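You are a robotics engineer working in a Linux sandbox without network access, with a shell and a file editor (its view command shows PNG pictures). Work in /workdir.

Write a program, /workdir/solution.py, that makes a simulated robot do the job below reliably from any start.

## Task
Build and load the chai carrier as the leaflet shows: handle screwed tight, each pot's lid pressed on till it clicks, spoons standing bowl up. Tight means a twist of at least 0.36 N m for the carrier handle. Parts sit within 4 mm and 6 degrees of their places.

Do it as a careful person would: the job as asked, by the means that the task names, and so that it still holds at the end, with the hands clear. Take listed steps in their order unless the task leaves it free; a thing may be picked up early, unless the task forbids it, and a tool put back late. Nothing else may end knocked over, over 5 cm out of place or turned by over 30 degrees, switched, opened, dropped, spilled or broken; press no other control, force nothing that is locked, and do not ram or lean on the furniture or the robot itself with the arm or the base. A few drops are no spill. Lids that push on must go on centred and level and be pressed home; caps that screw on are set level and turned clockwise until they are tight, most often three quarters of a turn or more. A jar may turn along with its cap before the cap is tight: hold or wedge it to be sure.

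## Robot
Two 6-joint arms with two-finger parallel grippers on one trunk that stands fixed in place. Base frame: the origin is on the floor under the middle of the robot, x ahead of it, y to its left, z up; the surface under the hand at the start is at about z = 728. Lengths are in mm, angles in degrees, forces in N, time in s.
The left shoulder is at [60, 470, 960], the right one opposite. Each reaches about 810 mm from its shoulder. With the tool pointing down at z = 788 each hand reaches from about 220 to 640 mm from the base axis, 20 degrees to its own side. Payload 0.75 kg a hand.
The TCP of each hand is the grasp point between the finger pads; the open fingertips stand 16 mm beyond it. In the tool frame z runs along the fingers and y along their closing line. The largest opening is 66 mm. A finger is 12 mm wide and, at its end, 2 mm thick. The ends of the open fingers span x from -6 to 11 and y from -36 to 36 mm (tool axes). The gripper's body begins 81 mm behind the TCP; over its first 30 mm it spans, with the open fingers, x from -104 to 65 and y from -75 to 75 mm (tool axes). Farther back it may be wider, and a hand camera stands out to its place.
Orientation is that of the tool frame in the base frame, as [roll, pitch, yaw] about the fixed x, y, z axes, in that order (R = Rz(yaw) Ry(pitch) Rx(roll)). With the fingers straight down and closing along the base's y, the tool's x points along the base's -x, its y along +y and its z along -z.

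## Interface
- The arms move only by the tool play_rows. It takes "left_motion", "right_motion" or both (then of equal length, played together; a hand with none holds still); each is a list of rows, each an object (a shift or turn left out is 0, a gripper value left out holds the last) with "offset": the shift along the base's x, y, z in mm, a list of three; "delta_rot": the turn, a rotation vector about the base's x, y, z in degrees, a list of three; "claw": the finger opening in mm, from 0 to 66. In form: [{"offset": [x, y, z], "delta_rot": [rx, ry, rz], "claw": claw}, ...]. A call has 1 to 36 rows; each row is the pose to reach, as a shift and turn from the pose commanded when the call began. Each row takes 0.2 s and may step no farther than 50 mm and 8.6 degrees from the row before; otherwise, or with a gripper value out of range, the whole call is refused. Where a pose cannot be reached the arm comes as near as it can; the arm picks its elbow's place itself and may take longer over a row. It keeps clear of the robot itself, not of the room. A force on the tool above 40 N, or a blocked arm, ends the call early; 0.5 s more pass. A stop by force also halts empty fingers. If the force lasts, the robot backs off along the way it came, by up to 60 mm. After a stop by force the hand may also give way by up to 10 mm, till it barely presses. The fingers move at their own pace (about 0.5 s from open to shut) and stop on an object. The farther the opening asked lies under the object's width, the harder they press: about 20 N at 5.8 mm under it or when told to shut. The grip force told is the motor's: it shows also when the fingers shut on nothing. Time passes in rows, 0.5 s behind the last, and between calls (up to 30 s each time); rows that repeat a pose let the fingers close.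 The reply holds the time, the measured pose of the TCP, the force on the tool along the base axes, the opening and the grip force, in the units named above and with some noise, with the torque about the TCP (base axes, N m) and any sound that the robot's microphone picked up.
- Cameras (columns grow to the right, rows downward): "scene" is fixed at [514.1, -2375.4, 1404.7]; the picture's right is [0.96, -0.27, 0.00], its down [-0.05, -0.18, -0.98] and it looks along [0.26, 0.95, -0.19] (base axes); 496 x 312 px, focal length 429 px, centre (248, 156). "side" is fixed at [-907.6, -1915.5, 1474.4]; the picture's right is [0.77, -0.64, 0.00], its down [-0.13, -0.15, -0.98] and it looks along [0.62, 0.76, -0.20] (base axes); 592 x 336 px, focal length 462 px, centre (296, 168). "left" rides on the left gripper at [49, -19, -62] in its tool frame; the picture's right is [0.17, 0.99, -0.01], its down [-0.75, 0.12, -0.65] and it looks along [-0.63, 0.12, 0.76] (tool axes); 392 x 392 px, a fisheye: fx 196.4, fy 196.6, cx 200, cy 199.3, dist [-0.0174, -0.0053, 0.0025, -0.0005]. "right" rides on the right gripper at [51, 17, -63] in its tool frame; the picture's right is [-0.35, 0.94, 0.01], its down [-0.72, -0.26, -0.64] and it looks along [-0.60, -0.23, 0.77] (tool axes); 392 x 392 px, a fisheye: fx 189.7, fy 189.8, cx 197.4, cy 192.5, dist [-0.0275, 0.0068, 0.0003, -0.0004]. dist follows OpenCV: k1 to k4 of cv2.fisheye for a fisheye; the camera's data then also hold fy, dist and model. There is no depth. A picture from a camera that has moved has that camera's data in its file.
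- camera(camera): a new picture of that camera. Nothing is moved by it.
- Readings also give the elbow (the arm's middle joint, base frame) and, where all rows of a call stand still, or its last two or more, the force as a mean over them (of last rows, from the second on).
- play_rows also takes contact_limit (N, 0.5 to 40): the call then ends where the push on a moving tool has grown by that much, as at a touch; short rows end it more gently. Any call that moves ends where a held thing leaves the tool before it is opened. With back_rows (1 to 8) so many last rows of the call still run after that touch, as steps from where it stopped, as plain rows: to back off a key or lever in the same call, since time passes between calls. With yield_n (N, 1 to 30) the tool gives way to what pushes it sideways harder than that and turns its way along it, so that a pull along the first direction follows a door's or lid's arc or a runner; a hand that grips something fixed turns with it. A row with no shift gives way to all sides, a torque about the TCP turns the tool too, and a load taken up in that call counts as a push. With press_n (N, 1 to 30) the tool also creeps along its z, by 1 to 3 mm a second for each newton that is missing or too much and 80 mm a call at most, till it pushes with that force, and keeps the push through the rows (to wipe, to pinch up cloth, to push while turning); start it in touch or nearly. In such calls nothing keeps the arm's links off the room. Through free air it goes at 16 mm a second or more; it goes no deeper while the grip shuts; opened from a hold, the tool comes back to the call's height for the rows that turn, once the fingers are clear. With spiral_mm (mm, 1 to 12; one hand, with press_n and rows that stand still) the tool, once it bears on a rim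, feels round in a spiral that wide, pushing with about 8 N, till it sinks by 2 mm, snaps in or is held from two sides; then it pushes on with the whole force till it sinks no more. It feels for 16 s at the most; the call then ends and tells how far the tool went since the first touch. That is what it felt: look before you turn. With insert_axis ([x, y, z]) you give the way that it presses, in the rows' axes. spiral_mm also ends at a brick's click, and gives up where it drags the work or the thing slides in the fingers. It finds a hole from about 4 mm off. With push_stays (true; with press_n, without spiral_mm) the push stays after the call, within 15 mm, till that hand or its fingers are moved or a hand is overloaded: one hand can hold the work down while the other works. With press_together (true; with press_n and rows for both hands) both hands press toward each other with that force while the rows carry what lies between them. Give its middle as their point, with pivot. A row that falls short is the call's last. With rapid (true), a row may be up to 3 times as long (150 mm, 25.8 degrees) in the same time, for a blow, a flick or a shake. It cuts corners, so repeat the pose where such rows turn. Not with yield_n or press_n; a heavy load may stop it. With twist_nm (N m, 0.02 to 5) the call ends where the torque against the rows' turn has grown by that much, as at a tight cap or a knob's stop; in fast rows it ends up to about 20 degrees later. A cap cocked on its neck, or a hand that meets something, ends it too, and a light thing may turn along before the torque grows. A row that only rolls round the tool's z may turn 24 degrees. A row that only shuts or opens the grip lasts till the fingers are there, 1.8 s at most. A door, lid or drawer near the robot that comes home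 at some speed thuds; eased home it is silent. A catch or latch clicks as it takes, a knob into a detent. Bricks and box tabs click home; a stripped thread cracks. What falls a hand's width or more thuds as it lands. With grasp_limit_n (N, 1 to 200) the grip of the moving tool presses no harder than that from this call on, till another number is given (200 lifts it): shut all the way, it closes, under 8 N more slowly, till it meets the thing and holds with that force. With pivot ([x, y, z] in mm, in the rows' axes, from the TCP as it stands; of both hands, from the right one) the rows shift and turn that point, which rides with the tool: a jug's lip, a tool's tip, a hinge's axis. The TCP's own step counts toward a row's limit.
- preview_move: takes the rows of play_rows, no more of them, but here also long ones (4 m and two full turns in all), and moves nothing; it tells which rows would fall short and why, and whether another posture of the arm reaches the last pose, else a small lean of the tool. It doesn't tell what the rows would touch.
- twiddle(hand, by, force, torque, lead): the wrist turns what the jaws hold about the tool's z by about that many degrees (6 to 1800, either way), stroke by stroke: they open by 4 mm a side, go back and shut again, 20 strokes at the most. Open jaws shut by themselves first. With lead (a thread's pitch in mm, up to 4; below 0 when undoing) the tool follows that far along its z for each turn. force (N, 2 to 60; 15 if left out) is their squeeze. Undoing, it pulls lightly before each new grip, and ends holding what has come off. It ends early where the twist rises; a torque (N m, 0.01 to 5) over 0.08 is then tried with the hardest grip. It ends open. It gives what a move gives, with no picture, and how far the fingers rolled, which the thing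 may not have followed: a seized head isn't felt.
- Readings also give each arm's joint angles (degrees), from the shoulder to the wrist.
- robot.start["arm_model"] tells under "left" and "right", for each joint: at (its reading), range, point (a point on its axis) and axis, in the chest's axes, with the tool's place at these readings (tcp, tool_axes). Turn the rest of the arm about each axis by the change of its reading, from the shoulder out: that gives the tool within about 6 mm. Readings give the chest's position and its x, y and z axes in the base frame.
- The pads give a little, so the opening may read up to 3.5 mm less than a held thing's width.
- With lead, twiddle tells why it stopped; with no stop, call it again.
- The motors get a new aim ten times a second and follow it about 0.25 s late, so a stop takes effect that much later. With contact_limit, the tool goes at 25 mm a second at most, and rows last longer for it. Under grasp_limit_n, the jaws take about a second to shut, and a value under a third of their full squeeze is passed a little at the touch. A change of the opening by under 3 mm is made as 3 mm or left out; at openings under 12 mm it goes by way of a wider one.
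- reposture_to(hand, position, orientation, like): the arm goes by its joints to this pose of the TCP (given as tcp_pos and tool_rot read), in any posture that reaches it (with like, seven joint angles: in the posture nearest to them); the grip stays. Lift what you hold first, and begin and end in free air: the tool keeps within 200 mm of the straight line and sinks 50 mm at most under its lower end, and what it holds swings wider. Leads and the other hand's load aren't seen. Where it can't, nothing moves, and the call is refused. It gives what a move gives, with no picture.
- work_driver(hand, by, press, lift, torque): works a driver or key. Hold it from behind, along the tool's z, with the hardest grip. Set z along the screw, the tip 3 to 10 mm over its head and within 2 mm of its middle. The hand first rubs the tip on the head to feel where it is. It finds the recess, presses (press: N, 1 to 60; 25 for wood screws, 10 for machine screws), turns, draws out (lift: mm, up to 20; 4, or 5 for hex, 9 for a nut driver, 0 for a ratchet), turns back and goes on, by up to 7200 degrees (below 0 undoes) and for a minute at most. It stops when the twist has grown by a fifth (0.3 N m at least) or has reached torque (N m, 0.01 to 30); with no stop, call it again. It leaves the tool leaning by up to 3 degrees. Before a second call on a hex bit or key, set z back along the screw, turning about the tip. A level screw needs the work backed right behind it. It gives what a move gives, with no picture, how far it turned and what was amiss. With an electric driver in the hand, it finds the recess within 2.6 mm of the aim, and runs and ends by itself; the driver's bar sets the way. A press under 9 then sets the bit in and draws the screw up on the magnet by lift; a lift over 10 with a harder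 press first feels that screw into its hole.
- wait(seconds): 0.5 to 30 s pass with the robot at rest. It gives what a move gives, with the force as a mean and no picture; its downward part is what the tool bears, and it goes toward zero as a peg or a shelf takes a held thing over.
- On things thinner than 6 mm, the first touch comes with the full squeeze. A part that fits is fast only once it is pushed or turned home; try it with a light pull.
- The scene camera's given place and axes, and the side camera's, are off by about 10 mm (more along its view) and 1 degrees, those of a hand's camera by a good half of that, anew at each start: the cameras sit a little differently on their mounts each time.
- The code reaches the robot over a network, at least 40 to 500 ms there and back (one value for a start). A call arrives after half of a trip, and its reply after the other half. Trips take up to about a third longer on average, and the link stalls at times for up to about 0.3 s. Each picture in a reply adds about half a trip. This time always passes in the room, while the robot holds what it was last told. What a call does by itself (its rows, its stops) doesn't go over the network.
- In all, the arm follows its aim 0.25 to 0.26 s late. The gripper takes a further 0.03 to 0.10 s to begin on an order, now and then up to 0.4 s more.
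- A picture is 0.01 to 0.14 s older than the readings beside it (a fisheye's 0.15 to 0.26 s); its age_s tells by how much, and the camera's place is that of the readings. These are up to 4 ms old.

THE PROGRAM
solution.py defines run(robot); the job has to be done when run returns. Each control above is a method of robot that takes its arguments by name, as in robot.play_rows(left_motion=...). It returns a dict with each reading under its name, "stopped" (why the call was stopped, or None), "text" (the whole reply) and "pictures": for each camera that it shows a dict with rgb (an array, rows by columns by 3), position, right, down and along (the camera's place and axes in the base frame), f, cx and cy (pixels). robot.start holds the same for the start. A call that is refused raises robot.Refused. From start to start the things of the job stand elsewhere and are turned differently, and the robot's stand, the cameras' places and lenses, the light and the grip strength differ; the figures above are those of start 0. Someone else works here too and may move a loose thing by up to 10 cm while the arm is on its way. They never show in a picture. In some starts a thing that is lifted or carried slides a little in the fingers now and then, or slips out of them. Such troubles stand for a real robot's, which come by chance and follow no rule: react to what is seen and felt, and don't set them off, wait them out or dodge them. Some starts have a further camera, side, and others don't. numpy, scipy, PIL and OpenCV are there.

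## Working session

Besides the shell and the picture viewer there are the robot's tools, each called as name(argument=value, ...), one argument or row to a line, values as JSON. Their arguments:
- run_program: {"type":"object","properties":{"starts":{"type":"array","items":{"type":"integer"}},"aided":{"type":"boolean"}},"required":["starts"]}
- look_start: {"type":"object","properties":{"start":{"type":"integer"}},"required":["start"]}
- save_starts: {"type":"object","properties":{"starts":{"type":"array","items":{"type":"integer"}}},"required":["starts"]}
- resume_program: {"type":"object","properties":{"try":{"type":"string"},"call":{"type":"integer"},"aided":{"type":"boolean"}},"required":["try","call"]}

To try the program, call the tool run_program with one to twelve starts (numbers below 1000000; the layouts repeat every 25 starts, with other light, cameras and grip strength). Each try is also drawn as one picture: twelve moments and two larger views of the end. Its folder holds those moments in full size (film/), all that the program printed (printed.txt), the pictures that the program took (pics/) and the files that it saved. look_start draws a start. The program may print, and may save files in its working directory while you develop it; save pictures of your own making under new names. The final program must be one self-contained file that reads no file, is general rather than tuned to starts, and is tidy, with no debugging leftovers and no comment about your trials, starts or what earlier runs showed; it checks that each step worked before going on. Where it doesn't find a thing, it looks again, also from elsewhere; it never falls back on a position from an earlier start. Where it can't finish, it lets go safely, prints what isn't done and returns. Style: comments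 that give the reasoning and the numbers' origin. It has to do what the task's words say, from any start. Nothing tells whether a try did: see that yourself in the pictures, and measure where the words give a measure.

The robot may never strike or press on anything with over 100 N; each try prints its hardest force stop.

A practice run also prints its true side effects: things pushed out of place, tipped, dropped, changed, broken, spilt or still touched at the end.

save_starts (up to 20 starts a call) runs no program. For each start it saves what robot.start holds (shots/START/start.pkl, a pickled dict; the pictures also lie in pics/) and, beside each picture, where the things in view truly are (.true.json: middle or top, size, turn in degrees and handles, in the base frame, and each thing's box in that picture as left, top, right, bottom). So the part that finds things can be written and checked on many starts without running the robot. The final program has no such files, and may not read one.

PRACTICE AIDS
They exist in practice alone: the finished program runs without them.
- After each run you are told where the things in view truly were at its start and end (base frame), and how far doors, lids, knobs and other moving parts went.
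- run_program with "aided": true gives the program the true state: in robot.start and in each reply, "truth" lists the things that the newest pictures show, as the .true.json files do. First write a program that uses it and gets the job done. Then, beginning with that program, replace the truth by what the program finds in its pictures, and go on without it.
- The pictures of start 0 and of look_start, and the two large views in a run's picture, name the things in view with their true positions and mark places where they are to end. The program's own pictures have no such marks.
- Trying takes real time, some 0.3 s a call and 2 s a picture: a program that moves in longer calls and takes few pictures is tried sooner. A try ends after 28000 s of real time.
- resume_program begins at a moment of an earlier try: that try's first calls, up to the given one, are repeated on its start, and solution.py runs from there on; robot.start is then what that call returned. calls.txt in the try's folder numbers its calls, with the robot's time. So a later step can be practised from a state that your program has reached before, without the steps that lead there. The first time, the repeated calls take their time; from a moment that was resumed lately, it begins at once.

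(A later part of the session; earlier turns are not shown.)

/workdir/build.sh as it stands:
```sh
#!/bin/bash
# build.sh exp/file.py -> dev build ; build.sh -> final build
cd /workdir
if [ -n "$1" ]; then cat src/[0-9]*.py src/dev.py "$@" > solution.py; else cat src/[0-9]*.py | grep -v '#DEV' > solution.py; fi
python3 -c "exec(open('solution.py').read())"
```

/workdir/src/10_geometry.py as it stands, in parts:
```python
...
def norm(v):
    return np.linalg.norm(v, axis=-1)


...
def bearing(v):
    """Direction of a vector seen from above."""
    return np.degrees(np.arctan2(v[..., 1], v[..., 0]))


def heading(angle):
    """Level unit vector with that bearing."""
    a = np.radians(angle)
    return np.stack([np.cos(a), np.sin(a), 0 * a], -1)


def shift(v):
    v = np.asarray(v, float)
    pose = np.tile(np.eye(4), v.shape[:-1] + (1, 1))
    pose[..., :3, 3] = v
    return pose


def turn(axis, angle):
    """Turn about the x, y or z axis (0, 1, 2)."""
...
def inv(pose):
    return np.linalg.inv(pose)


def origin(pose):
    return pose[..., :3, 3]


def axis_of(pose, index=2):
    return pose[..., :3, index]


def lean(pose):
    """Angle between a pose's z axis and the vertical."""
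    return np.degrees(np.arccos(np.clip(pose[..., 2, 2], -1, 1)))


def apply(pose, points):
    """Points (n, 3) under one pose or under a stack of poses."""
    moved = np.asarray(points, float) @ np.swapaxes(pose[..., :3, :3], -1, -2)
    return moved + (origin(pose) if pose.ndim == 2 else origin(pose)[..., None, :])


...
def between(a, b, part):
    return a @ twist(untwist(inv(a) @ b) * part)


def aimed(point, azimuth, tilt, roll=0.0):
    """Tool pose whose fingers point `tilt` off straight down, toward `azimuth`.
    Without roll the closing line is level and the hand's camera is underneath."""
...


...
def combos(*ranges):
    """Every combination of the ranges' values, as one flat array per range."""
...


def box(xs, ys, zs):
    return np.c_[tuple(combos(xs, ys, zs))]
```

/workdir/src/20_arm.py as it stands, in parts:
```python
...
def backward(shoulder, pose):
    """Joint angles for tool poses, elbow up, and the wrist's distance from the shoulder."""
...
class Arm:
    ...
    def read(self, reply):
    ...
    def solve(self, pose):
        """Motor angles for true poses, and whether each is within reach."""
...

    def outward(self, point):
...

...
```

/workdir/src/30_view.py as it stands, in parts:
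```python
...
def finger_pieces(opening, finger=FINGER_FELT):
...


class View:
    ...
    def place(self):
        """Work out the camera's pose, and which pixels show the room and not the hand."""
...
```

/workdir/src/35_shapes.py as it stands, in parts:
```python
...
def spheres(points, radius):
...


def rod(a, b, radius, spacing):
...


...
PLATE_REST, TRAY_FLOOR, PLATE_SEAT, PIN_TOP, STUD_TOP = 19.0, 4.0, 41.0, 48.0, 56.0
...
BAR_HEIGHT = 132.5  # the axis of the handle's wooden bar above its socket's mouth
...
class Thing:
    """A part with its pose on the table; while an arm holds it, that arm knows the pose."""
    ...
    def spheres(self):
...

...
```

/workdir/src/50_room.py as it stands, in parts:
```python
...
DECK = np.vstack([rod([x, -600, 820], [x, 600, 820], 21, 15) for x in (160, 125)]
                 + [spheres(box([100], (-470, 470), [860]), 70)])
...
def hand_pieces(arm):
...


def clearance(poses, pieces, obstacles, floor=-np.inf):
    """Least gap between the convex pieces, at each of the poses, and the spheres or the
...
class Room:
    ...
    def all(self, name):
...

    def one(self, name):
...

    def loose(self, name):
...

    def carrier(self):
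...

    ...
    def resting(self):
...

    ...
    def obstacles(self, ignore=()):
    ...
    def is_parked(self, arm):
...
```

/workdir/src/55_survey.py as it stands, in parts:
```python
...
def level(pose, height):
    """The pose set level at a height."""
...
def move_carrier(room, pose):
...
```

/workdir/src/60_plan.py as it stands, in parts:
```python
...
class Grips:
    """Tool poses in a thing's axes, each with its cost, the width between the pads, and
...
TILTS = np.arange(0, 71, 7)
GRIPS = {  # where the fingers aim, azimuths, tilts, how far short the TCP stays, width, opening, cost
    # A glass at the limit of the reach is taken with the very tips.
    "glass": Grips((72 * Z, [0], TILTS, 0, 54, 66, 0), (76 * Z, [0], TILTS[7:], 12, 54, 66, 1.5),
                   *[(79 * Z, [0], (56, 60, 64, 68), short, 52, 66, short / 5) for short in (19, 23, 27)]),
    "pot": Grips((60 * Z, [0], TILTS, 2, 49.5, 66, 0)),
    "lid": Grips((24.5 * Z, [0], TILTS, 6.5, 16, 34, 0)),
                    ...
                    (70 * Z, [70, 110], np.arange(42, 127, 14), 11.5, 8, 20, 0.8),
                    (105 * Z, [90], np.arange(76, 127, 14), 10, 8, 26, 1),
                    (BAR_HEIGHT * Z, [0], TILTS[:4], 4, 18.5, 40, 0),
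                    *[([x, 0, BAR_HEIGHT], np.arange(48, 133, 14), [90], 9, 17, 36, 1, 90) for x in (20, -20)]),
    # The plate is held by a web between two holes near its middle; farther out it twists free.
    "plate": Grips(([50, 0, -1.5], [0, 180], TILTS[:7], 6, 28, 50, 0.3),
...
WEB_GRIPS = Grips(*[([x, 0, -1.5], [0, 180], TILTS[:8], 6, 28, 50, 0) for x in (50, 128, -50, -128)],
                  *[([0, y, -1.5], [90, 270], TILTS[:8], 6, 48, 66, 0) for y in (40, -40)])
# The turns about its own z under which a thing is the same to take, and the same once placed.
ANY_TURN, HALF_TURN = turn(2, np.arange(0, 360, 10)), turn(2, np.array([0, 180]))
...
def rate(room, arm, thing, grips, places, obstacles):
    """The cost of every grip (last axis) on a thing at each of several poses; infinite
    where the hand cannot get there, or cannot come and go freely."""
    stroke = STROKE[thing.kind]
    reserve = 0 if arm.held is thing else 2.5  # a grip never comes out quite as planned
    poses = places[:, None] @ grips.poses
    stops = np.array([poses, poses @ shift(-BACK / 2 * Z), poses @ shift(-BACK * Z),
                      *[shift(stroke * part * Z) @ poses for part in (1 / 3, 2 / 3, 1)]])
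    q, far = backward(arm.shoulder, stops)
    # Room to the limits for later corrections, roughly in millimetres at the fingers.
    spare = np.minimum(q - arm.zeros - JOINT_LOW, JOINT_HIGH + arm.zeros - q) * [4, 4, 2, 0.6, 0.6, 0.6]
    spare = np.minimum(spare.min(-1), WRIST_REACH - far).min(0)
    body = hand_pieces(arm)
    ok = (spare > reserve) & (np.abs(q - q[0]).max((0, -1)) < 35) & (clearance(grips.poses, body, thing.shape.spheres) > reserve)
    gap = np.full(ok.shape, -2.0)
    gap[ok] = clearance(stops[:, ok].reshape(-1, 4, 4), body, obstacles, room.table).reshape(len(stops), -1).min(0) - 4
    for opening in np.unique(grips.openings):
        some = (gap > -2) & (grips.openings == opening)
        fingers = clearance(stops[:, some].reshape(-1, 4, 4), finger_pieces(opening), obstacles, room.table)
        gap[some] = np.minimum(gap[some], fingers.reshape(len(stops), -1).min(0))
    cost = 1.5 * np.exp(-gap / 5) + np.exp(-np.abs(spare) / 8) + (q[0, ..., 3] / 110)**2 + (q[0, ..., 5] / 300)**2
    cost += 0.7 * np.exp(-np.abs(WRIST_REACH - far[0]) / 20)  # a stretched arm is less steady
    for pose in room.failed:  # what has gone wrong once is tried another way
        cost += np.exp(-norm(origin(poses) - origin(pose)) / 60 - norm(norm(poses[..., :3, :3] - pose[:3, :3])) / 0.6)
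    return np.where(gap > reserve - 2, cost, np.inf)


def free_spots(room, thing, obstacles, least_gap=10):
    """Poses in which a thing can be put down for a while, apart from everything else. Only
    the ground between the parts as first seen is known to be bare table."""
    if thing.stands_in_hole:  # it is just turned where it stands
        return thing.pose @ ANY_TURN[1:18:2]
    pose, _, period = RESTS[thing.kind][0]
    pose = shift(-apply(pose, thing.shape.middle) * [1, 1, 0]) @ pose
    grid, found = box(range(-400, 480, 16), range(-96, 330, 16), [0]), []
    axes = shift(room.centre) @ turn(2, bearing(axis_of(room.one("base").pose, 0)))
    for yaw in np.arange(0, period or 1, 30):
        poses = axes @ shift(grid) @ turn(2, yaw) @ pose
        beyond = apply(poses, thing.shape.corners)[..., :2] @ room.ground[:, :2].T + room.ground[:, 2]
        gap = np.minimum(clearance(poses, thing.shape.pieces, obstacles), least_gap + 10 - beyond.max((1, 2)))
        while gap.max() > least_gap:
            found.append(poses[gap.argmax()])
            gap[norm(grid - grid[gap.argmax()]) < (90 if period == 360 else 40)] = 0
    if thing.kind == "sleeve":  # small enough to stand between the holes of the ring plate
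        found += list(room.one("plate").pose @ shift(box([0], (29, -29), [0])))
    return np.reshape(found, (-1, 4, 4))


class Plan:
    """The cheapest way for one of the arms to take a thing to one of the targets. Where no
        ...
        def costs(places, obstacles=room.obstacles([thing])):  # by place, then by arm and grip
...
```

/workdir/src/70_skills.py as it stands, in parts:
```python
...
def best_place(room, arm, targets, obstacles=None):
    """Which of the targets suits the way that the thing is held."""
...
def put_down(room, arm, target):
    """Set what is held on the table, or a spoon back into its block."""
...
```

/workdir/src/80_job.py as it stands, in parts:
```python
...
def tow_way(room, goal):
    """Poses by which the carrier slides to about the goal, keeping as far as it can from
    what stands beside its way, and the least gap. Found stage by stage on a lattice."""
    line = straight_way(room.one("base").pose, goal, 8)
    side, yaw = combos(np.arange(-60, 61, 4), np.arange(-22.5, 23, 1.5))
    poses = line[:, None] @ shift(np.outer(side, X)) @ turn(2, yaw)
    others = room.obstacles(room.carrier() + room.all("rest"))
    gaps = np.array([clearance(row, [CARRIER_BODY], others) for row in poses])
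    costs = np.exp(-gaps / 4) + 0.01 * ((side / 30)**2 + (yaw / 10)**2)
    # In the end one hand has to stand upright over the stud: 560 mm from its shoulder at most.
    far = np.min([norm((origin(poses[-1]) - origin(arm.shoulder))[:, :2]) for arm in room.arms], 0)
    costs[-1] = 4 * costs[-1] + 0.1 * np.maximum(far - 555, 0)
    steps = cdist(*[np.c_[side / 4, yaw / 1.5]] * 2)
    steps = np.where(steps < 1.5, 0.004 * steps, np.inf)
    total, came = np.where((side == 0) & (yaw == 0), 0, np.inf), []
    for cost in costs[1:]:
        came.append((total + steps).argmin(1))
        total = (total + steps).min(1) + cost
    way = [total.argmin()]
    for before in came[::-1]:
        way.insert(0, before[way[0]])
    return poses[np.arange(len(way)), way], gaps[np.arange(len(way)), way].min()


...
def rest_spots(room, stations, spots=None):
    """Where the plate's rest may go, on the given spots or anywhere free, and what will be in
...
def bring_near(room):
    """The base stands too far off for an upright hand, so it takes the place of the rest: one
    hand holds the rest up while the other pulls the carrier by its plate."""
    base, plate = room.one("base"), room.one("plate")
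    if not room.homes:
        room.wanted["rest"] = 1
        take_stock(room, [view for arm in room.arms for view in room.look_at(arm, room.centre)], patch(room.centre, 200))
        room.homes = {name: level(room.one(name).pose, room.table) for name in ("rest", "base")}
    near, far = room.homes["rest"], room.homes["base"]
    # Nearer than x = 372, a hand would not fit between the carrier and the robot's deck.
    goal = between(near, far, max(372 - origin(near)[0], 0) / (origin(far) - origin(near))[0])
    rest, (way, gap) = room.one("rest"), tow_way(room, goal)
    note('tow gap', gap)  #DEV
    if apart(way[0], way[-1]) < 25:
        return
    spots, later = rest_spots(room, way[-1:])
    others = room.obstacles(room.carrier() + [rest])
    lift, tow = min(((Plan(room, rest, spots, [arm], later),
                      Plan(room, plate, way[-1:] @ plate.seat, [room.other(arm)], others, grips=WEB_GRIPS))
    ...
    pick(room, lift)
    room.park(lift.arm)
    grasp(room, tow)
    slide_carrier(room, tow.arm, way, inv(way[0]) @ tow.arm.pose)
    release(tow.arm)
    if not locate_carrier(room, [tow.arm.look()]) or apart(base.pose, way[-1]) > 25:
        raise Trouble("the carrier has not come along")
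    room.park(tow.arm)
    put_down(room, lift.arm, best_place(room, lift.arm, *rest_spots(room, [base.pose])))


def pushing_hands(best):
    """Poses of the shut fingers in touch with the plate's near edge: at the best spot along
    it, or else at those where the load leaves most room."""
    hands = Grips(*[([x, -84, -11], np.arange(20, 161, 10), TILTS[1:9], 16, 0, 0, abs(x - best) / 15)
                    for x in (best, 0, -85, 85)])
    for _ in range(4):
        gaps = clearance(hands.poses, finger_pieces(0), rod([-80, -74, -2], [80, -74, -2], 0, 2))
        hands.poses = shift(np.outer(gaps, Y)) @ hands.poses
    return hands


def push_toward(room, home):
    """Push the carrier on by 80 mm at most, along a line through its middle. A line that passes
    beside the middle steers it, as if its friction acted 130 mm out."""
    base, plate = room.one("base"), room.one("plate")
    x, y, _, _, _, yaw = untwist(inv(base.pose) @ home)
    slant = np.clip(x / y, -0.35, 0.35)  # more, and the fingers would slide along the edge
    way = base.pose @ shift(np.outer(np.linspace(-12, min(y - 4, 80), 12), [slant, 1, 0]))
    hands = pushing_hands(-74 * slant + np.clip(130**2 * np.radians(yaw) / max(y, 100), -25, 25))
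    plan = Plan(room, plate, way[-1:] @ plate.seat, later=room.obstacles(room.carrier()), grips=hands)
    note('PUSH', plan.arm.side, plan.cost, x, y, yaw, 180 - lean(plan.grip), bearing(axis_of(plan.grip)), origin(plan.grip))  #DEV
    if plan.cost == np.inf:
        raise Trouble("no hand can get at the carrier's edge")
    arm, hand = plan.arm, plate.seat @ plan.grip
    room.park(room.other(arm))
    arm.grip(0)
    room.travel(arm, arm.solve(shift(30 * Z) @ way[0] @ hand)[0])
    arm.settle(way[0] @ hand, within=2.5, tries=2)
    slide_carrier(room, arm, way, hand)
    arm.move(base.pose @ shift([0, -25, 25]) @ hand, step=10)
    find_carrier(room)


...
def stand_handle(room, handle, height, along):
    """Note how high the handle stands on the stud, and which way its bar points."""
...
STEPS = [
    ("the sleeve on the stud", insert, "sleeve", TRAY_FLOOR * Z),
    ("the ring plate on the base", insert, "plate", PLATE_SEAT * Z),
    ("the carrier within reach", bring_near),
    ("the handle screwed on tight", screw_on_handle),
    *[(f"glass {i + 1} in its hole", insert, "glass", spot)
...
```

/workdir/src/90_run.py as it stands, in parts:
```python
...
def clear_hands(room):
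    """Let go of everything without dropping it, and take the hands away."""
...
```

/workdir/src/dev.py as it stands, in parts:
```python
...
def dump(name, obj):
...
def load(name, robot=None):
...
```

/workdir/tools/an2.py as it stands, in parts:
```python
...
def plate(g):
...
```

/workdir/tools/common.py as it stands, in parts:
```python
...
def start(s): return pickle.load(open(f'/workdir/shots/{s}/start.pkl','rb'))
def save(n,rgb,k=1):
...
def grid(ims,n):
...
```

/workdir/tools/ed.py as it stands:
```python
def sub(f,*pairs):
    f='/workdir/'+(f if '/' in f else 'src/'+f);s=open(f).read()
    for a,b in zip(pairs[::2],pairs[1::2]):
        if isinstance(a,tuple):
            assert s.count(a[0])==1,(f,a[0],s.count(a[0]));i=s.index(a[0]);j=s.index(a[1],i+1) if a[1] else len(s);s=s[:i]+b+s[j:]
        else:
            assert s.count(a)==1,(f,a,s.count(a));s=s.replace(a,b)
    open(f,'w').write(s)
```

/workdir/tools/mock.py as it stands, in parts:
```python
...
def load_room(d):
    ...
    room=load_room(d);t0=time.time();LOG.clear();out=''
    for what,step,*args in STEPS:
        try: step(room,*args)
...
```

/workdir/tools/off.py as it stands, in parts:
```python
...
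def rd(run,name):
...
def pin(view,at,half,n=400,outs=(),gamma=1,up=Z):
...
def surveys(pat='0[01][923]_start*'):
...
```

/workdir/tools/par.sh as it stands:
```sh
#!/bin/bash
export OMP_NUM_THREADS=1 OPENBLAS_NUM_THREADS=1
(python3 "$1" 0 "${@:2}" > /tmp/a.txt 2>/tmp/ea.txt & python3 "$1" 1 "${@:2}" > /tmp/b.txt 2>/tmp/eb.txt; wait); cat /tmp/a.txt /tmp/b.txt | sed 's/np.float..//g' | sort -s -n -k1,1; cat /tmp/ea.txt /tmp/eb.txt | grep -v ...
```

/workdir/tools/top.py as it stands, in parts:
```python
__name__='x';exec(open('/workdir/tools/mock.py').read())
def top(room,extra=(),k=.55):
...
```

```bash
cd /workdir/tools && cat > e.py <<'EOF'
from ed import sub
sub('80_job.py',
('def pushing_hands(best):','def push_toward'),
'''def pushing_hands(plate, best):
    """Poses of the shut fingers in touch with the plate's near edge: at the best spot along
    it, or else at those where the load leaves most room."""
    hands = Grips(*[([x, -84, -11], np.arange(20, 161, 10), TILTS[1:9], 16, 0, 0, abs(x - best) / 15)
                    for x in (best, 0, -85, 85)])
    for _ in range(4):
        gaps = clearance(hands.poses, finger_pieces(0), rod([-120, -74, -2], [120, -74, -2], 0, 2))
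        hands.poses = shift(np.outer(gaps, Y)) @ hands.poses
    hands.poses = inv(plate.seat) @ shift(PLATE_SEAT * Z) @ hands.poses  # the plate may lie either way round
    return hands


''',
'pushing_hands(-74 * slant','pushing_hands(plate, -74 * slant',
'Nearer than x = 372,','Nearer than x = 358,','max(372 -','max(358 -',
'''    put_down(room, lift.arm, best_place(room, lift.arm, *rest_spots(room, [base.pose])))
''','''    spots, later = rest_spots(room, [base.pose])
    put_down(room, lift.arm, best_place(room, lift.arm, np.vstack([spots, [lift.target]]), later))
''')
sub('60_plan.py',
('    grid, found = box(range(-400, 480, 16)','    if thing.kind == "sleeve":  # small'),
'''    axes = shift(room.centre) @ turn(2, bearing(axis_of(room.one("base").pose, 0)))
    x, y, yaw = combos(range(-400, 480, 16), range(-96, 330, 16), np.arange(0, period or 1, period / 12 or 1))
    poses = axes @ shift(np.c_[x, y, 0 * x]) @ turn(2, yaw) @ pose
    beyond = (apply(poses, thing.shape.corners)[..., :2] @ room.ground[:, :2].T).max(1) + room.ground[:, 2]
    gap = np.minimum(clearance(poses, thing.shape.pieces, obstacles), 20 - beyond.max(1))
    spacing = np.clip(np.sqrt(np.sum(gap > least_gap)), 8, 40) * (2 if period == 360 else 1)  # a few hundred at most
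    found = []
    while gap.max() > least_gap:
        best = gap.argmax()
        found.append(poses[best])
        gap[(yaw == yaw[best]) & (np.hypot(x - x[best], y - y[best]) < spacing)] = 0
''',
'''    for pose in room.failed:''','''    if thing.kind == "rest":  # held by one end, it comes down some millimetres off at the other
        around = clearance(places, thing.shape.pieces, obstacles)[:, None]
        cost += 3 * np.exp(-around / 5)
    for pose in room.failed:''',
'''                  *[([0, y, -1.5], [90, 270], TILTS[:8], 6, 48, 66, 0) for y in (40, -40)])''',
'''                  *[([0, y, -1.5], [90, 270], TILTS[:8], 6, 48, 66, 0) for y in (40, -40)],
                  *[(at, [0, 180], TILTS[:8], 6, 8.5, 30, 1.5) for at in box((50, 128, -50, -128), (70, -70), [-1.5])],
                  *[(at, [90, 270], TILTS[:8], 6, 8.5, 30, 2) for at in box((158, -158), (40, -40), [-1.5])])''')
sub('tools/mock.py',
('    for what,step,*args in STEPS:','    P=[l'),
'''    class R: Refused=KeyError
    for what,step,*args in STEPS:
        for tries in range(3):
            try: step(room,*args);room.failed=[];break
            except Trouble as e:
                if not out: dump(f'/tmp/fail{d.split("start")[1]}.pkl',room)
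                out+=f'[{what[:14]}: {e} @'+'>'.join(f.name for f in traceback.extract_tb(e.__traceback__)[2:])+'] '
                room.failed += [arm.pose for arm in room.arms if not room.is_parked(arm)];clear_hands(room)
        else: out+='FAIL';break
''')
EOF
python3 e.py; grep -n "RESTS" -A8 ../src/45_find.py | head -40; cd ..; time tools/par.sh tools/mock.py
```

```text
9:RESTS = {
10-    "plate": [(shift(height * Z), height, 180) for height in (PLATE_REST, PIN_TOP)],
11-    "base": [(np.eye(4), 10, 180)],
12-    "sleeve": [(np.eye(4), 34, 0), (shift(11 * Z) @ ON_SIDE, 11, 180)],
13-    "handle": [(shift(12.5 * Z) @ turn(0, 91.4), 11, 360), (shift(3 * Z), BAR_HEIGHT + 3, 180)],
14-    "glass": [(np.eye(4), 85, 0), (shift(21 * Z) @ turn(0, 85), 25, 360)],
15-    "pot": [(np.eye(4), 70, 0), (shift(25 * Z) @ ON_SIDE, 25, 360)],
16-    "lid": [(np.eye(4), 11, 0)],
17-    "spoon": [(shift(3 * Z) @ ON_SIDE, 3, 360)],
--
131:    for rest in RESTS[kind][:ways]:
132-        for score, pose in guesses(kind, rest, views, grid, table, count + 6 + grid.size // 40000, yaws):
133-            thing = Thing(name, pose)
134-            if not any(other.takes_up(thing.middle, 4) for other in others):
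135-                tried.append((score, refit(thing, views, others)))
136-    tried = ranked([(score, refit_widely(thing, views, others)) for score, thing in ranked(tried)[:count + 4]])
137-    record('search', name, [((s + .5) * t.merit, t) for s, t in tried])  #DEV
138-    for _, thing in tried:
139-        if thing.merit > 1 and not any(other.takes_up(thing.middle, 15) for other in found):
Still running in the background as job /tmp/bash_jobs.1000/8e489c24669d (pid 10020).
```

```bash
tail -n 25 /tmp/bash_jobs.1000/8e489c24669d/stdout; cat /tmp/bash_jobs.1000/8e489c24669d/stderr; cd /workdir; python3 -c "
import pickle;d=pickle.load(open('shots/0/start.pkl','rb'));print(d['arm_model']['left']['range'])"
```

```text
0 cpu68 sim972 glr56/56>:7.2 pol35/35>:5.1 gap25 pushr2.9 pushl1.0 pushl1.0 
1 cpu63 sim946 pol35/35>:5.4 pol7/7>:5.6 gap6 pushr1.2 pushr1.2 pushr1.3 
2 cpu44 sim890 slr28/28>:4.9 har23/70:4.3 gap9 pushl1.9 pushl0.9 pushl0.9 
3 cpu55 sim906 slr14/14>:5.1 pol42/42>:5.1 gap26 pushl2.0 pushl1.5 pushl1.7 
4 cpu63 sim958 pol35/35>:5.6 pol35/35>:5.7 gap19 pushr1.5 pushr1.2 
5 cpu45 sim889 slr14/14>:4.9 rer28/28:4.4 rer28/28:4.8 rer28/28:4.3 gap20 pushl1.1 pushl1.1 
6 cpu55 sim931 pol7/7>:5.2 pol42/42>:5.8 gap19 pushl2.6 pushl1.0 pushl1.0 
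7 cpu8 sim148 hal129/35:inf hal129/35:inf hal129/35:inf gap14 [the handle scr: no hand can get at the handle @insert>fetch>pick>grasp>grasp] [the handle scr: no hand can get at the handle @insert>fetch>pick>grasp>grasp] [the handle scr: no hand can get at the handle @insert>fetch>pick>grasp>grasp] FAIL
8 cpu48 sim908 har32/70:5.4 por49/49:4.5 gap30 pushr1.5 pushr1.1 pushr0.9 
9 cpu60 sim953 har1/91:7.0 pol14/14>:5.5 gap20 pushr4.2 pushl1.0 pushl1.1 
10 cpu54 sim893 slr14/14>:4.6 har27/63:4.1 gap19 pushr2.6 pushl1.0 pushl1.0 
11 cpu47 sim922 pol35/35>:4.0 gap29 pushr1.1 pushr1.3 pushr1.3 
12 cpu55 sim904 slr0/0>:4.7 har15/77:4.3 gap26 pushl1.5 pushl1.3 pushl1.2 
13 cpu41 sim752 slr0/0>:5.2 har33/70:4.7 spl2/0:inf spl2/0:inf spl2/0:inf gap24 [the far spoon : no hand can get at the spoon @fetch>pick>grasp>grasp] [the far spoon : no hand can get at the spoon @fetch>pick>grasp>grasp] [the far spoon : no hand can get at the spoon @fetch>pick>grasp>grasp] FAIL
14 cpu54 sim924 har37/56:5.1 pol7/7>:4.7 pol0/0>:4.8 gap17 pushr1.0 pushr1.1 pushr1.1 
15 cpu51 sim903 pol35/35>:4.8 gap20 pushr1.7 pushr1.1 
16 cpu53 sim899 slr7/7>:4.1 har14/76:5.5 gap19 pushl1.8 pushl1.1 pushl0.9 
17 cpu50 sim904 slr42/42:4.1 har14/77:5.1 pol28/28>:5.0 gap12 pushr1.0 pushr1.0 pushl0.9 
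18 cpu49 sim925 pol0/0>:3.8 gap6 pushr1.5 pushr1.1 pushr1.0 
19 cpu49 sim903 slr7/7>:4.0 har13/77:4.1 gap21 pushl1.4 pushl1.2 pushl1.1 
20 cpu42 sim924 pol28/28>:4.5 gap22 pushr1.6 pushr1.2 pushr1.2 
21 cpu18 sim437 har5/91:6.3 gll0/0:inf gll0/0:inf gll0/0:inf gap18 [glass 1 in its: no hand can get at the glass @fetch>pick>grasp>grasp] [glass 1 in its: no hand can get at the glass @fetch>pick>grasp>grasp] [glass 1 in its: no hand can get at the glass @fetch>pick>grasp>grasp] FAIL
22 cpu45 sim915 pol7/7>:3.8 gap30 pushr1.1 pushr1.4 pushr1.3 
23 cpu62 sim947 har11/76:5.5 pol14/14>:4.2 pol7/7>:3.9 gap13 pushr2.0 pushr1.0 pushr1.0 
24 cpu42 sim903 har32/63:4.2 gap24 pushr1.9 pushr1.5 pushr1.5 

real	11m13.661s
user	20m1.692s
sys	0m12.299s
[[-175.0, 175.0], [-104.0, 70.0], [0.0, 0.0], [2.0, 178.0], [-175.0, 175.0], [-105.0, 126.0], [-175.0, 175.0]]
```

```bash
cd /workdir/tools; python3 top.py 13,21; cat > x.py <<'EOF'
__name__='x';exec(open('mock.py').read())
def why(room,arm,thing,place,ignore):
    G=GRIPS[thing.kind];P=(place@HALF_TURN)[:,None]@G.poses;P=P.reshape(-1,4,4);ok=arm.solve(P)[1]&arm.solve(P@shift(-48*Z))[1]&(clearance(P,hand_pieces(arm),DECK,room.table)>4.5);P=P[ok]
    print(arm.side,thing.name,'reach',len(P),end=': ')
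    for t in room.resting():
        if t in ignore: continue
        g=np.minimum(clearance(P,finger_pieces(22),t.spheres()),clearance(P,hand_pieces(arm),t.spheres())-4)
        if len(P) and g.min()<.5: print(t.name,(g>.5).sum(),round(g.max(),1),end='; ')
    if len(P):
        o=room.obstacles(ignore);g=np.minimum(clearance(P,finger_pieces(22),o,room.table),clearance(P,hand_pieces(arm),o)-4);i=g.argmax();print('best',g.max(),180-lean(P[i]),origin(inv(place)@P[i]))
    else: print()
room=load(f'/tmp/fail13.pkl');base=room.one('base');print(origin(base.pose))
for s in room.loose('spoon'):
    for a in room.arms: why(room,a,s,s.pose,[s]);why(room,a,s,base.pose@shift([0,58,14]),[s])
    print(Plan(room,s,base.pose@shift([0,58,14])@ANY_TURN,relay=True).cost)
room=load(f'/tmp/fail7.pkl');h=room.one('handle');why(room,room.arms[1],h,h.pose,[h]);print(h.pose,room.table)
EOF
python3 x.py
```

```text
[409.03  40.24 730.85]
left spoon reach 0: 
left spoon reach 124: plate 90 26.0; base 114 26.0; glass 83 18.0; glass 83 26.0; glass 79 26.0; glass 31 13.6; glass 113 26.0; glass 85 26.0; handle 41 26.0; sleeve 122 26.0; best -1.6945724066377776 42.00000000000003 [-8.55  0.   82.76]
right spoon reach 210: plate 206 26.0; bowl 198 26.0; block 209 26.0; green lid 206 26.0; green pot 205 26.0; spoon 147 26.0; best 26.0 69.05425373042998 [-4.27 -7.4  72.77]
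right spoon reach 90: plate 63 26.0; base 81 26.0; glass 9 9.9; glass 68 26.0; glass 68 18.0; glass 47 26.0; green lid 83 26.0; white lid 60 26.0; green pot 85 26.0; white pot 66 26.0; handle 34 26.0; sleeve 89 26.0; rest 89 26.0; best 2.777341435444545 49.0 [ 5.91 -0.   85.45]
inf
left spoon reach 0: 
left spoon reach 124: plate 90 26.0; base 114 26.0; glass 83 18.0; glass 83 26.0; glass 79 26.0; glass 31 13.6; glass 113 26.0; glass 85 26.0; handle 41 26.0; sleeve 122 26.0; best -1.6945724066377776 42.00000000000003 [-8.55  0.   82.76]
right spoon reach 218: plate 210 26.0; base 216 26.0; green lid 208 26.0; white lid 214 26.0; green pot 209 26.0; white pot 217 26.0; spoon 125 26.0; best 26.0 20.80391154757828 [ 1.25  0.   87.23]
right spoon reach 90: plate 63 26.0; base 81 26.0; glass 9 9.9; glass 68 26.0; glass 68 18.0; glass 47 26.0; green lid 83 26.0; white lid 60 26.0; green pot 85 26.0; white pot 66 26.0; handle 34 26.0; sleeve 89 26.0; rest 89 26.0; best 2.777341435444545 49.0 [ 5.91 -0.   85.45]
inf
right handle reach 56: plate 53 26.0; bowl 52 26.0; glass 32 26.0; glass 55 26.0; block 11 26.0; white lid 55 26.0; spoon 13 26.0; spoon 30 26.0; best 0.4578591393755005 14.680897171913415 [ 24.6    8.13 132.5 ]
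[[   0.98   -0.01   -0.21  285.14]
 [  -0.21   -0.07   -0.98 -308.02]
 [  -0.      1.     -0.07  738.36]
 [   0.      0.      0.      1.  ]] 718.7189586534248
```

View /workdir/view/a.png

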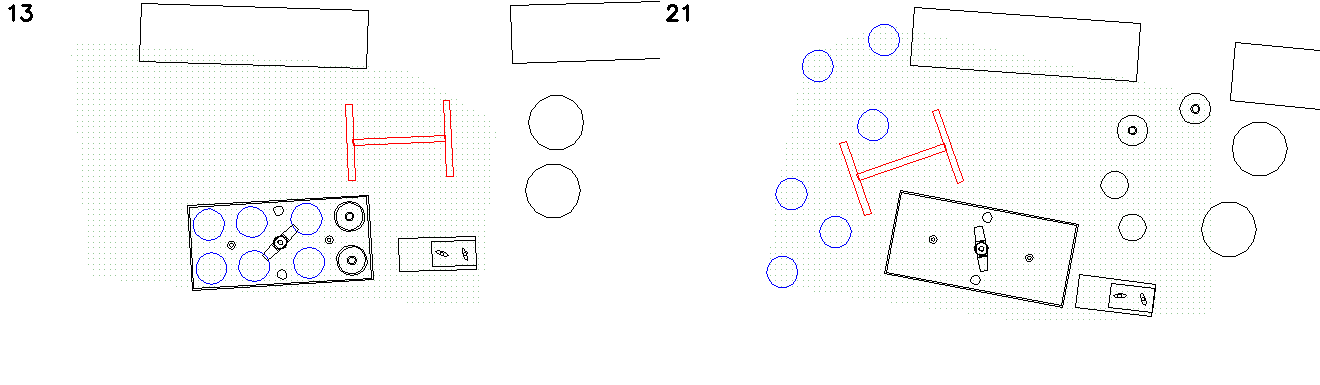

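```bash
cd /workdir/tools; cat > x.py <<'EOF'
__name__='x';exec(open('/workdir/tools/mock.py').read())
room=load(f'/tmp/fail13.pkl');base=room.one('base');s=room.loose('spoon')[0];h=room.one('handle')
room.things=room.carrier()+[s];room.fixtures=[DECK]
yaw=(-90,-80)[int(sys.argv[1])]
for x in (360,390,420,450):
    o=[]
    for y in (-100,-30,30,90,150):
        move_carrier(room,shift([x,y,room.table])@turn(2,yaw));r=''
        for a in range(0,180,18):
            stand_handle(room,h,41,heading(a+yaw))
            c=rate(room,room.arms[1],s,GRIPS['spoon'],base.pose@shift([0,58,14])@ANY_TURN,room.obstacles([s])).min()
            r+='X' if c>99 else str(min(int(c),9))
        o.append(r)
    print(yaw,x,*o,flush=True)
EOF
cd ..; time tools/par.sh tools/x.py
```

```text
-90 360 0000000000 0000100000 0111110000 1112110111 XXXXX1111X
-90 390 0000000000 0111100000 1111110011 11XXX10111 XXXXXX1XXX
-90 420 0011100000 1111110000 1122210111 XXXXX1111X XXXXXX1XXX
-90 450 0111100000 1112110011 22XXX10112 XXXXXX1XXX XXXXXXXXXX
-80 360 0000000000 0111100000 1111110011 22XXX11112 XXXXXX1XXX
-80 390 0011100000 1111110000 11XXX10111 XXXXX1111X XXXXXX1XXX
-80 420 0111100000 1112210011 XXXXX1111X XXXXXX1XXX XXXXXXXXXX
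-80 450 1112110011 12XXX10111 XXXXX2122X XXXXXX1XXX XXXXXXXXXX
real	2m19.131s
user	4m27.670s
sys	0m5.030s
```

```bash
cd /workdir/tools; cat > sp.py <<'EOF'
__name__='x';exec(open('/workdir/tools/mock.py').read())
full=load(f'/tmp/fail13.pkl').carrier()
for d in surveys()[int(sys.argv[1])::2]:
    room=load_room(d);near=level(W['rest'],room.table);base=room.one('base');far=base.pose
    room.things.append(Thing('rest',near))
    for n,z in(('plate',41),('sleeve',4)): room.one(n).seat=shift(z*Z)
    goal = between(near, far, max(358 - origin(near)[0], 0) / (origin(far) - origin(near))[0])
    way,gap=tow_way(room,goal);S=room.all('spoon')
    room.things=full+S+room.all('block')+room.all('bowl');move_carrier(room,way[-1]);base=room.one('base');h=room.one('handle')
    m=norm((apply(way[-1],[150,58,0])-origin(room.arms[1].shoulder))[:2]);o=[]
    if m>525:
      for arm in room.arms:
        take=np.min([rate(room,arm,s,GRIPS['spoon'],s.pose@ANY_TURN,room.obstacles([s])).min(0) for s in S],0);r=''
        for a in range(0,180,18) if take.min()<99 else []:
            stand_handle(room,h,41,heading(a+bearing(axis_of(base.pose,0))))
            c=(take+rate(room,arm,S[0],GRIPS['spoon'],base.pose@shift([0,58,14])@ANY_TURN,room.obstacles(S)).min(0)).min()
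            r+='X' if c>99 else str(min(int(c),9))
        o.append(r)
    print(d.split('start')[1],origin(way[-1])[:2].round(),round(bearing(axis_of(way[-1],0))),'m',round(m),'spoonL',[round(norm((s.middle-origin(room.arms[0].shoulder))[:2])) for s in S],round(gap),*o,flush=True)
EOF
cd ..; time tools/par.sh tools/sp.py
```

```text
0 [358.  15.] -90 m 488 spoonL [808, 773] 25
1 [376. -38.] -90 m 470 spoonL [887, 845] 6
2 [360. 129.] -82 m 596 spoonL [735, 694] 9 1111111111 XXXXXXXXXX
3 [366.  33.] -92 m 504 spoonL [795, 749] 26
4 [371. -13.] -87 m 487 spoonL [816, 861] 19
5 [450. 160.] -96 m 644 spoonL [699, 740] 20 1111111111 XXXXXXXXXX
6 [358. -19.] -88 m 473 spoonL [858, 815] 19
7 [359. -86.] -98 m 406 spoonL [847, 883] 14
8 [362. -69.] -86 m 451 spoonL [934, 1034] 30
9 [357.  11.] -82 m 508 spoonL [793, 832] 20
10 [356.  94.] -78 m 577 spoonL [762, 721] 19 1111111111 XXXXX2122X
11 [380.  38.] -95 m 507 spoonL [826, 859] 29
12 [358.  -5.] -81 m 498 spoonL [813, 857] 26
13 [409.  40.] -87 m 552 spoonL [833, 794] 24  12XXX11111
14 [374. -43.] -71 m 518 spoonL [911, 867] 17
15 [359.  -4.] -83 m 496 spoonL [800, 844] 20
16 [358. 102.] -85 m 566 spoonL [761, 716] 19 1111111111 22XXX11122
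17 [376.  19.] -89 m 506 spoonL [822, 785] 12
18 [390. -88.] -72 m 504 spoonL [980, 937] 6
19 [365. 116.] -93 m 562 spoonL [732, 694] 21 1111111111 12XXX11111
20 [ 397. -137.] -94 m 425 spoonL [955, 999] 22
21 [398. -34.] -101 m 460 spoonL [839, 800] 18
22 [420. -85.] -86 m 491 spoonL [949, 904] 30
23 [ 380. -104.] -99 m 410 spoonL [952, 909] 13
24 [369. -39.] -88 m 466 spoonL [834, 879] 24
real	0m56.334s
user	1m34.959s
sys	0m1.651s
```

```bash
cd /workdir/tools; cat > e.py <<'EOF'
from ed import sub
sub('80_job.py',
('    # In the end one hand has to stand','    steps = cdist'),
'''
    def excess(arm, points, reach):
        return np.maximum(norm((points - origin(arm.shoulder))[..., :2]) - reach, 0)

    # In the end, one hand has to stand upright over the stud, and one that reaches the spoons
    # has to get round behind the handle. The reaches follow from the arm's links.
    ends, spoons = poses[-1], room.one("block").middle
    costs[-1] = 4 * costs[-1] + 0.1 * np.min([excess(arm, origin(ends), 555) for arm in room.arms], 0) + 0.02 * np.min(
        [excess(arm, spoons, 740) + excess(arm, apply(ends, [-150 * arm.sign, 58, 0]), 530) for arm in room.arms], 0)
''')
sub('60_plan.py','9, 17, 36, 1, 90) for x in (20, -20)]),','9, 17, 36, abs(x) / 10 - 1, 90)\n                      for x in (20, -20, 29, -29)]),')
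EOF
python3 e.py; grep -n "def apply" -A8 ../src/10_geometry.py; cat > x.py <<'EOF'
__name__='x';exec(open('mock.py').read())
room=load(f'/tmp/fail7.pkl');h=room.one('handle');p=Plan(room,h,room.one('base').pose@shift(46*Z)@ANY_TURN,relay=True);print(p.cost,p.final,origin(p.grip),180-lean(h.pose@p.grip))
room=load(f'/tmp/fail21.pkl');arm=room.arms[0]
for g in room.all('glass'): print(g.middle,norm((g.middle-origin(arm.shoulder))[:2]),rate(room,arm,g,GRIPS['glass'],g.pose@ANY_TURN,room.obstacles([g])).min(),Plan(room,g,room.one('base').pose@shift([50,40,4])@ANY_TURN,relay=True).cost)
g=max(room.all('glass'),key=lambda g:norm((g.middle-origin(arm.shoulder))[:2]));print(arm.zeros,room.table)
for z in (79,82):
 for short in (27,29,31,33):
  for t in (60,62,64,66,68,70,72):
    P=aimed(apply(g.pose,z*Z),arm.outward(g.middle),t,np.array([0,180]))@shift([-2.5,0,-short]);q,far=backward(arm.shoulder,P);i=q[:,1].argmin()
    if (q-arm.zeros)[i,1]<72 and far[i]<606: print(z,short,t,(q-arm.zeros)[i,[1,2,3,4]],round(far[i]))
EOF
python3 x.py
```

```text
88:def apply(pose, points):
89-    """Points (n, 3) under one pose or under a stack of poses."""
90-    moved = np.asarray(points, float) @ np.swapaxes(pose[..., :3, :3], -1, -2)
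91-    return moved + (origin(pose) if pose.ndim == 2 else origin(pose)[..., None, :])
92-
93-
94-def frame(point, z_axis, x_hint):
95-    """Pose at a point with the given z axis and its x axis as near the hint as can be."""
96-    z = unit(np.asarray(z_axis, float))
inf True [-0.   -3.69 71.63] 129.27605986138917
[355.32 327.6  757.71] 330.064714968284 0.03440882865888188 4.492315852969792
[497.24 311.11 756.86] 467.2203492651232 0.039009149769148876 4.472223121508072
[622.25 162.49 755.68] 643.1427771969857 0.1759096483358978 5.068913158488691
[428.39 231.04 756.9 ] 441.52887251767277 0.03182000154100076 4.3578047731369765
[729.62 263.04 756.07] 702.7756512780835 0.5112262084020103 5.510033687072784
[777.42 142.89 757.1 ] 790.6318814924743 inf inf
[-0.57  0.22 -0.42  0.28 -2.62 -0.19] 714.7003749294968
79 27 66 [71.92 39.89  0.81  4.75] 588
79 27 68 [ 71.9   40.48 175.18   3.07] 587
79 27 70 [ 71.98  41.84 179.3    6.5 ] 585
79 29 62 [71.66 37.32  0.06 11.58] 591
79 29 64 [71.29 39.55  0.25  7.73] 588
79 29 66 [71.14 41.34  1.32  4.07] 586
79 29 68 [ 71.14  41.92 177.93   3.75] 585
79 29 70 [ 71.25  43.23 179.36   7.17] 583
79 29 72 [ 71.52  44.24 179.56  10.45] 582
79 31 60 [71.4  36.23  0.   14.92] 592
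79 31 62 [70.82 38.86  0.09 10.87] 589
79 31 64 [70.51 41.    0.33  7.06] 586
79 31 66 [70.4  42.73  2.61  3.43] 584
79 31 68 [ 70.41  43.3  178.58   4.39] 583
79 31 70 [ 70.55  44.57 179.41   7.81] 581
79 31 72 [ 70.85  45.55 179.57  11.08] 580
79 33 60 [70.55 37.8   0.02 14.21] 590
79 33 62 [70.03 40.32  0.13 10.21] 587
79 33 64 [69.76 42.38  0.43  6.42] 584
79 33 66 [69.69 44.06 11.89  2.82] 582
79 33 68 [ 69.71  44.62 178.88   5.01] 581
79 33 70 [ 69.87  45.86 179.44   8.42] 579
79 33 72 [ 70.19  46.81 179.58  11.69] 578
82 27 64 [71.67 38.31  0.18  8.58] 590
82 27 66 [71.48 40.19  0.76  4.89] 587
82 27 68 [ 71.46  40.79 173.07   2.93] 587
82 27 70 [ 71.53  42.16 179.28   6.38] 585
82 27 72 [ 71.77  43.22 179.54   9.67] 583
82 29 60 [71.9  34.82 -0.02 15.85] 594
82 29 62 [71.24 37.59  0.06 11.73] 591
82 29 64 [70.86 39.82  0.24  7.88] 588
82 29 66 [70.71 41.63  1.2   4.22] 585
82 29 68 [ 70.7   42.21 177.62   3.6 ] 585
82 29 70 [ 70.81  43.54 179.34   7.03] 583
82 29 72 [ 71.07  44.57 179.55  10.32] 581
82 31 60 [71.   36.47  0.   15.09] 592
82 31 62 [70.41 39.11  0.09 11.04] 589
82 31 64 [70.09 41.26  0.32  7.22] 586
82 31 66 [69.97 43.    2.19  3.58] 584
82 31 68 [ 69.98  43.58 178.45   4.24] 583
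82 31 70 [ 70.11  44.87 179.39   7.66] 581
82 31 72 [ 70.4   45.86 179.57  10.95] 579
82 33 60 [70.15 38.03  0.02 14.39] 590
82 33 62 [69.62 40.55  0.12 10.39] 587
82 33 64 [69.34 42.63  0.41  6.59] 584
82 33 66 [69.27 44.32  6.46  2.98] 582
82 33 68 [ 69.28  44.89 178.8    4.85] 581
82 33 70 [ 69.44  46.14 179.42   8.27] 579
82 33 72 [ 69.75  47.11 179.58  11.55] 577
```

```bash
cd /workdir/tools; cat > x.py <<'EOF'
__name__='x';exec(open('mock.py').read())
room=load(f'/tmp/fail7.pkl');h=room.one('handle');arm=room.arms[1]
V=rd(surveys()[7],'views');V=sorted(V,key=lambda v:norm(v.eye-h.middle))[:3]
save('a',grid([pin(v,h.middle,130,400,up=X) for v in V],3))
o=room.obstacles([h])
def t(name,G):
    c=rate(room,arm,h,G,h.pose@HALF_TURN,o);i=np.unravel_index(c.argmin(),c.shape);P=h.pose@HALF_TURN[i[0]]@G.poses[i[1]]
    if c.min()<99: print(name,np.isfinite(c).sum(),round(c.min(),2),'tilt',round(180-lean(P)),'az',round(bearing(axis_of(P))),'local',round(bearing(axis_of(G.poses[i[1]]))),round(180-lean(G.poses[i[1]])))
for x in (20,-20,29,-29):
    for tl in (70,80,90,100,110): t(f'bar{x} {tl}',Grips(([x,0,BAR_HEIGHT],np.arange(27,154,7),[tl],9,17,30,0,90)))
for z in (12,50,62,74,86,105,115):
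    for az in (50,60,70,80,90,100,110,120,130): t(f'stem{z} {az}',Grips((z*Z,[az],np.arange(28,153,7),11.5,8,20+20*(z<20),0)))
EOF
python3 x.py
```

```text
bar-20 90 1 1.64 tilt 8 az 137 local 83 90
bar-29 90 1 1.61 tilt 8 az 137 local 83 90
stem12 60 2 1.04 tilt 34 az -158 local 60 112
stem12 70 3 0.63 tilt 31 az -137 local 70 119
stem12 80 8 0.39 tilt 27 az -122 local 80 119
stem12 90 11 0.61 tilt 25 az -102 local 90 119
stem12 100 1 1.01 tilt 26 az -82 local 100 119
stem62 60 1 1.41 tilt 48 az 112 local 60 56
stem74 60 1 1.37 tilt 43 az 119 local 60 63
stem86 60 2 1.43 tilt 38 az 128 local 60 70
stem86 70 1 1.95 tilt 43 az 103 local 70 56
stem105 60 1 1.47 tilt 32 az 149 local 60 84
stem105 70 2 1.51 tilt 31 az 117 local 70 70
stem115 60 2 1.49 tilt 30 az 163 local 60 91
stem115 70 2 1.47 tilt 26 az 127 local 70 77
```

View /workdir/view/a.png

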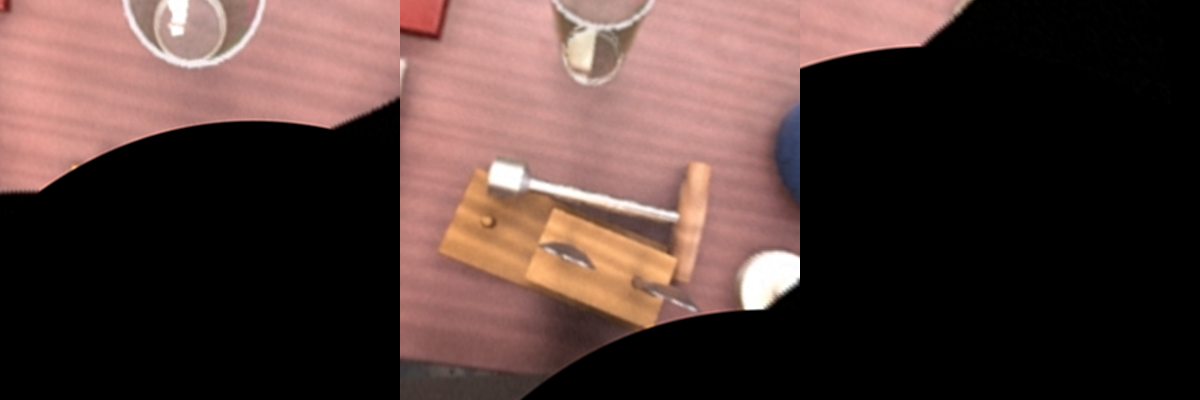

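```bash
cd /workdir/tools; cat > e.py <<'EOF'
from ed import sub
sub('60_plan.py',('                    *[([x, 0, BAR_HEIGHT]','    # The plate is held'),
'''                    *[([x, 0, BAR_HEIGHT], np.arange(48, 133, 7), [90], 9, 17, 31, 1, 90) for x in (20, -20)]),
''','''                    (105 * Z, [90]''','''                    (92 * Z, [60, 68, 112, 120], np.arange(56, 99, 7), 11.5, 8, 20, 1.2),
                    (105 * Z, [90]''')
EOF
python3 e.py; cd ..;  time tools/par.sh tools/mock.py '[7,13]'
```

```text
  File "/workdir/tools/mock.py", line 41, in <module>
    try: step(room,*args);room.failed=[];break
  File "/workdir/src/80_job.py", line 89, in bring_near
    rest, (way, gap) = room.one("rest"), tow_way(room, goal)
  File "/workdir/src/80_job.py", line 34, in tow_way
    costs[-1] = 4 * costs[-1] + 0.1 * np.min([excess(arm, origin(ends), 555) for arm in room.arms], 0) + 0.02 * np.min(
ValueError: could not broadcast input array from shape (961,961) into shape (961,)
real	0m6.619s
user	0m7.968s
sys	0m0.224s
```

```bash
cd /workdir; sed -i 's/apply(ends, \[-150 \* arm.sign, 58, 0\])/origin(ends @ shift([-150 * arm.sign, 58, 0]))/' src/80_job.py;  time tools/par.sh tools/mock.py '[7,13]'; ./build.sh exp/full.py; cat q.sh t.sh
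```

```text
7 cpu57 sim940 har38/63:4.7 pol0/0>:3.9 pol7/7>:3.9 gap14 pushr2.2 pushr1.1 
13 cpu43 sim931 slr0/0>:5.2 har33/70:4.7 gap24 pushr1.8 pushr1.4 pushr1.6 
#!/bin/bash
/workdir/p.sh $1 ${2:-150} | grep -v -e '] at ' -e '] width' -e '] over' -e '] carrier' -e '] twist' -e '] stroke'
#!/bin/bash
for d in $(ls -dv /workdir/runs/$1*); do echo "== $(basename $d)"; /workdir/p.sh $(basename $d) 130 | grep -e rouble -e TROUBLE -e MOVED -e "Not done" -e built -e "^real" -e Error -e While -e '^ File' -e 'tight route' -e 'robot says' | grep -v "'snap'" | head -${2:-14}; done
real	0m57.772s
user	1m39.752s
sys	0m0.957s
```

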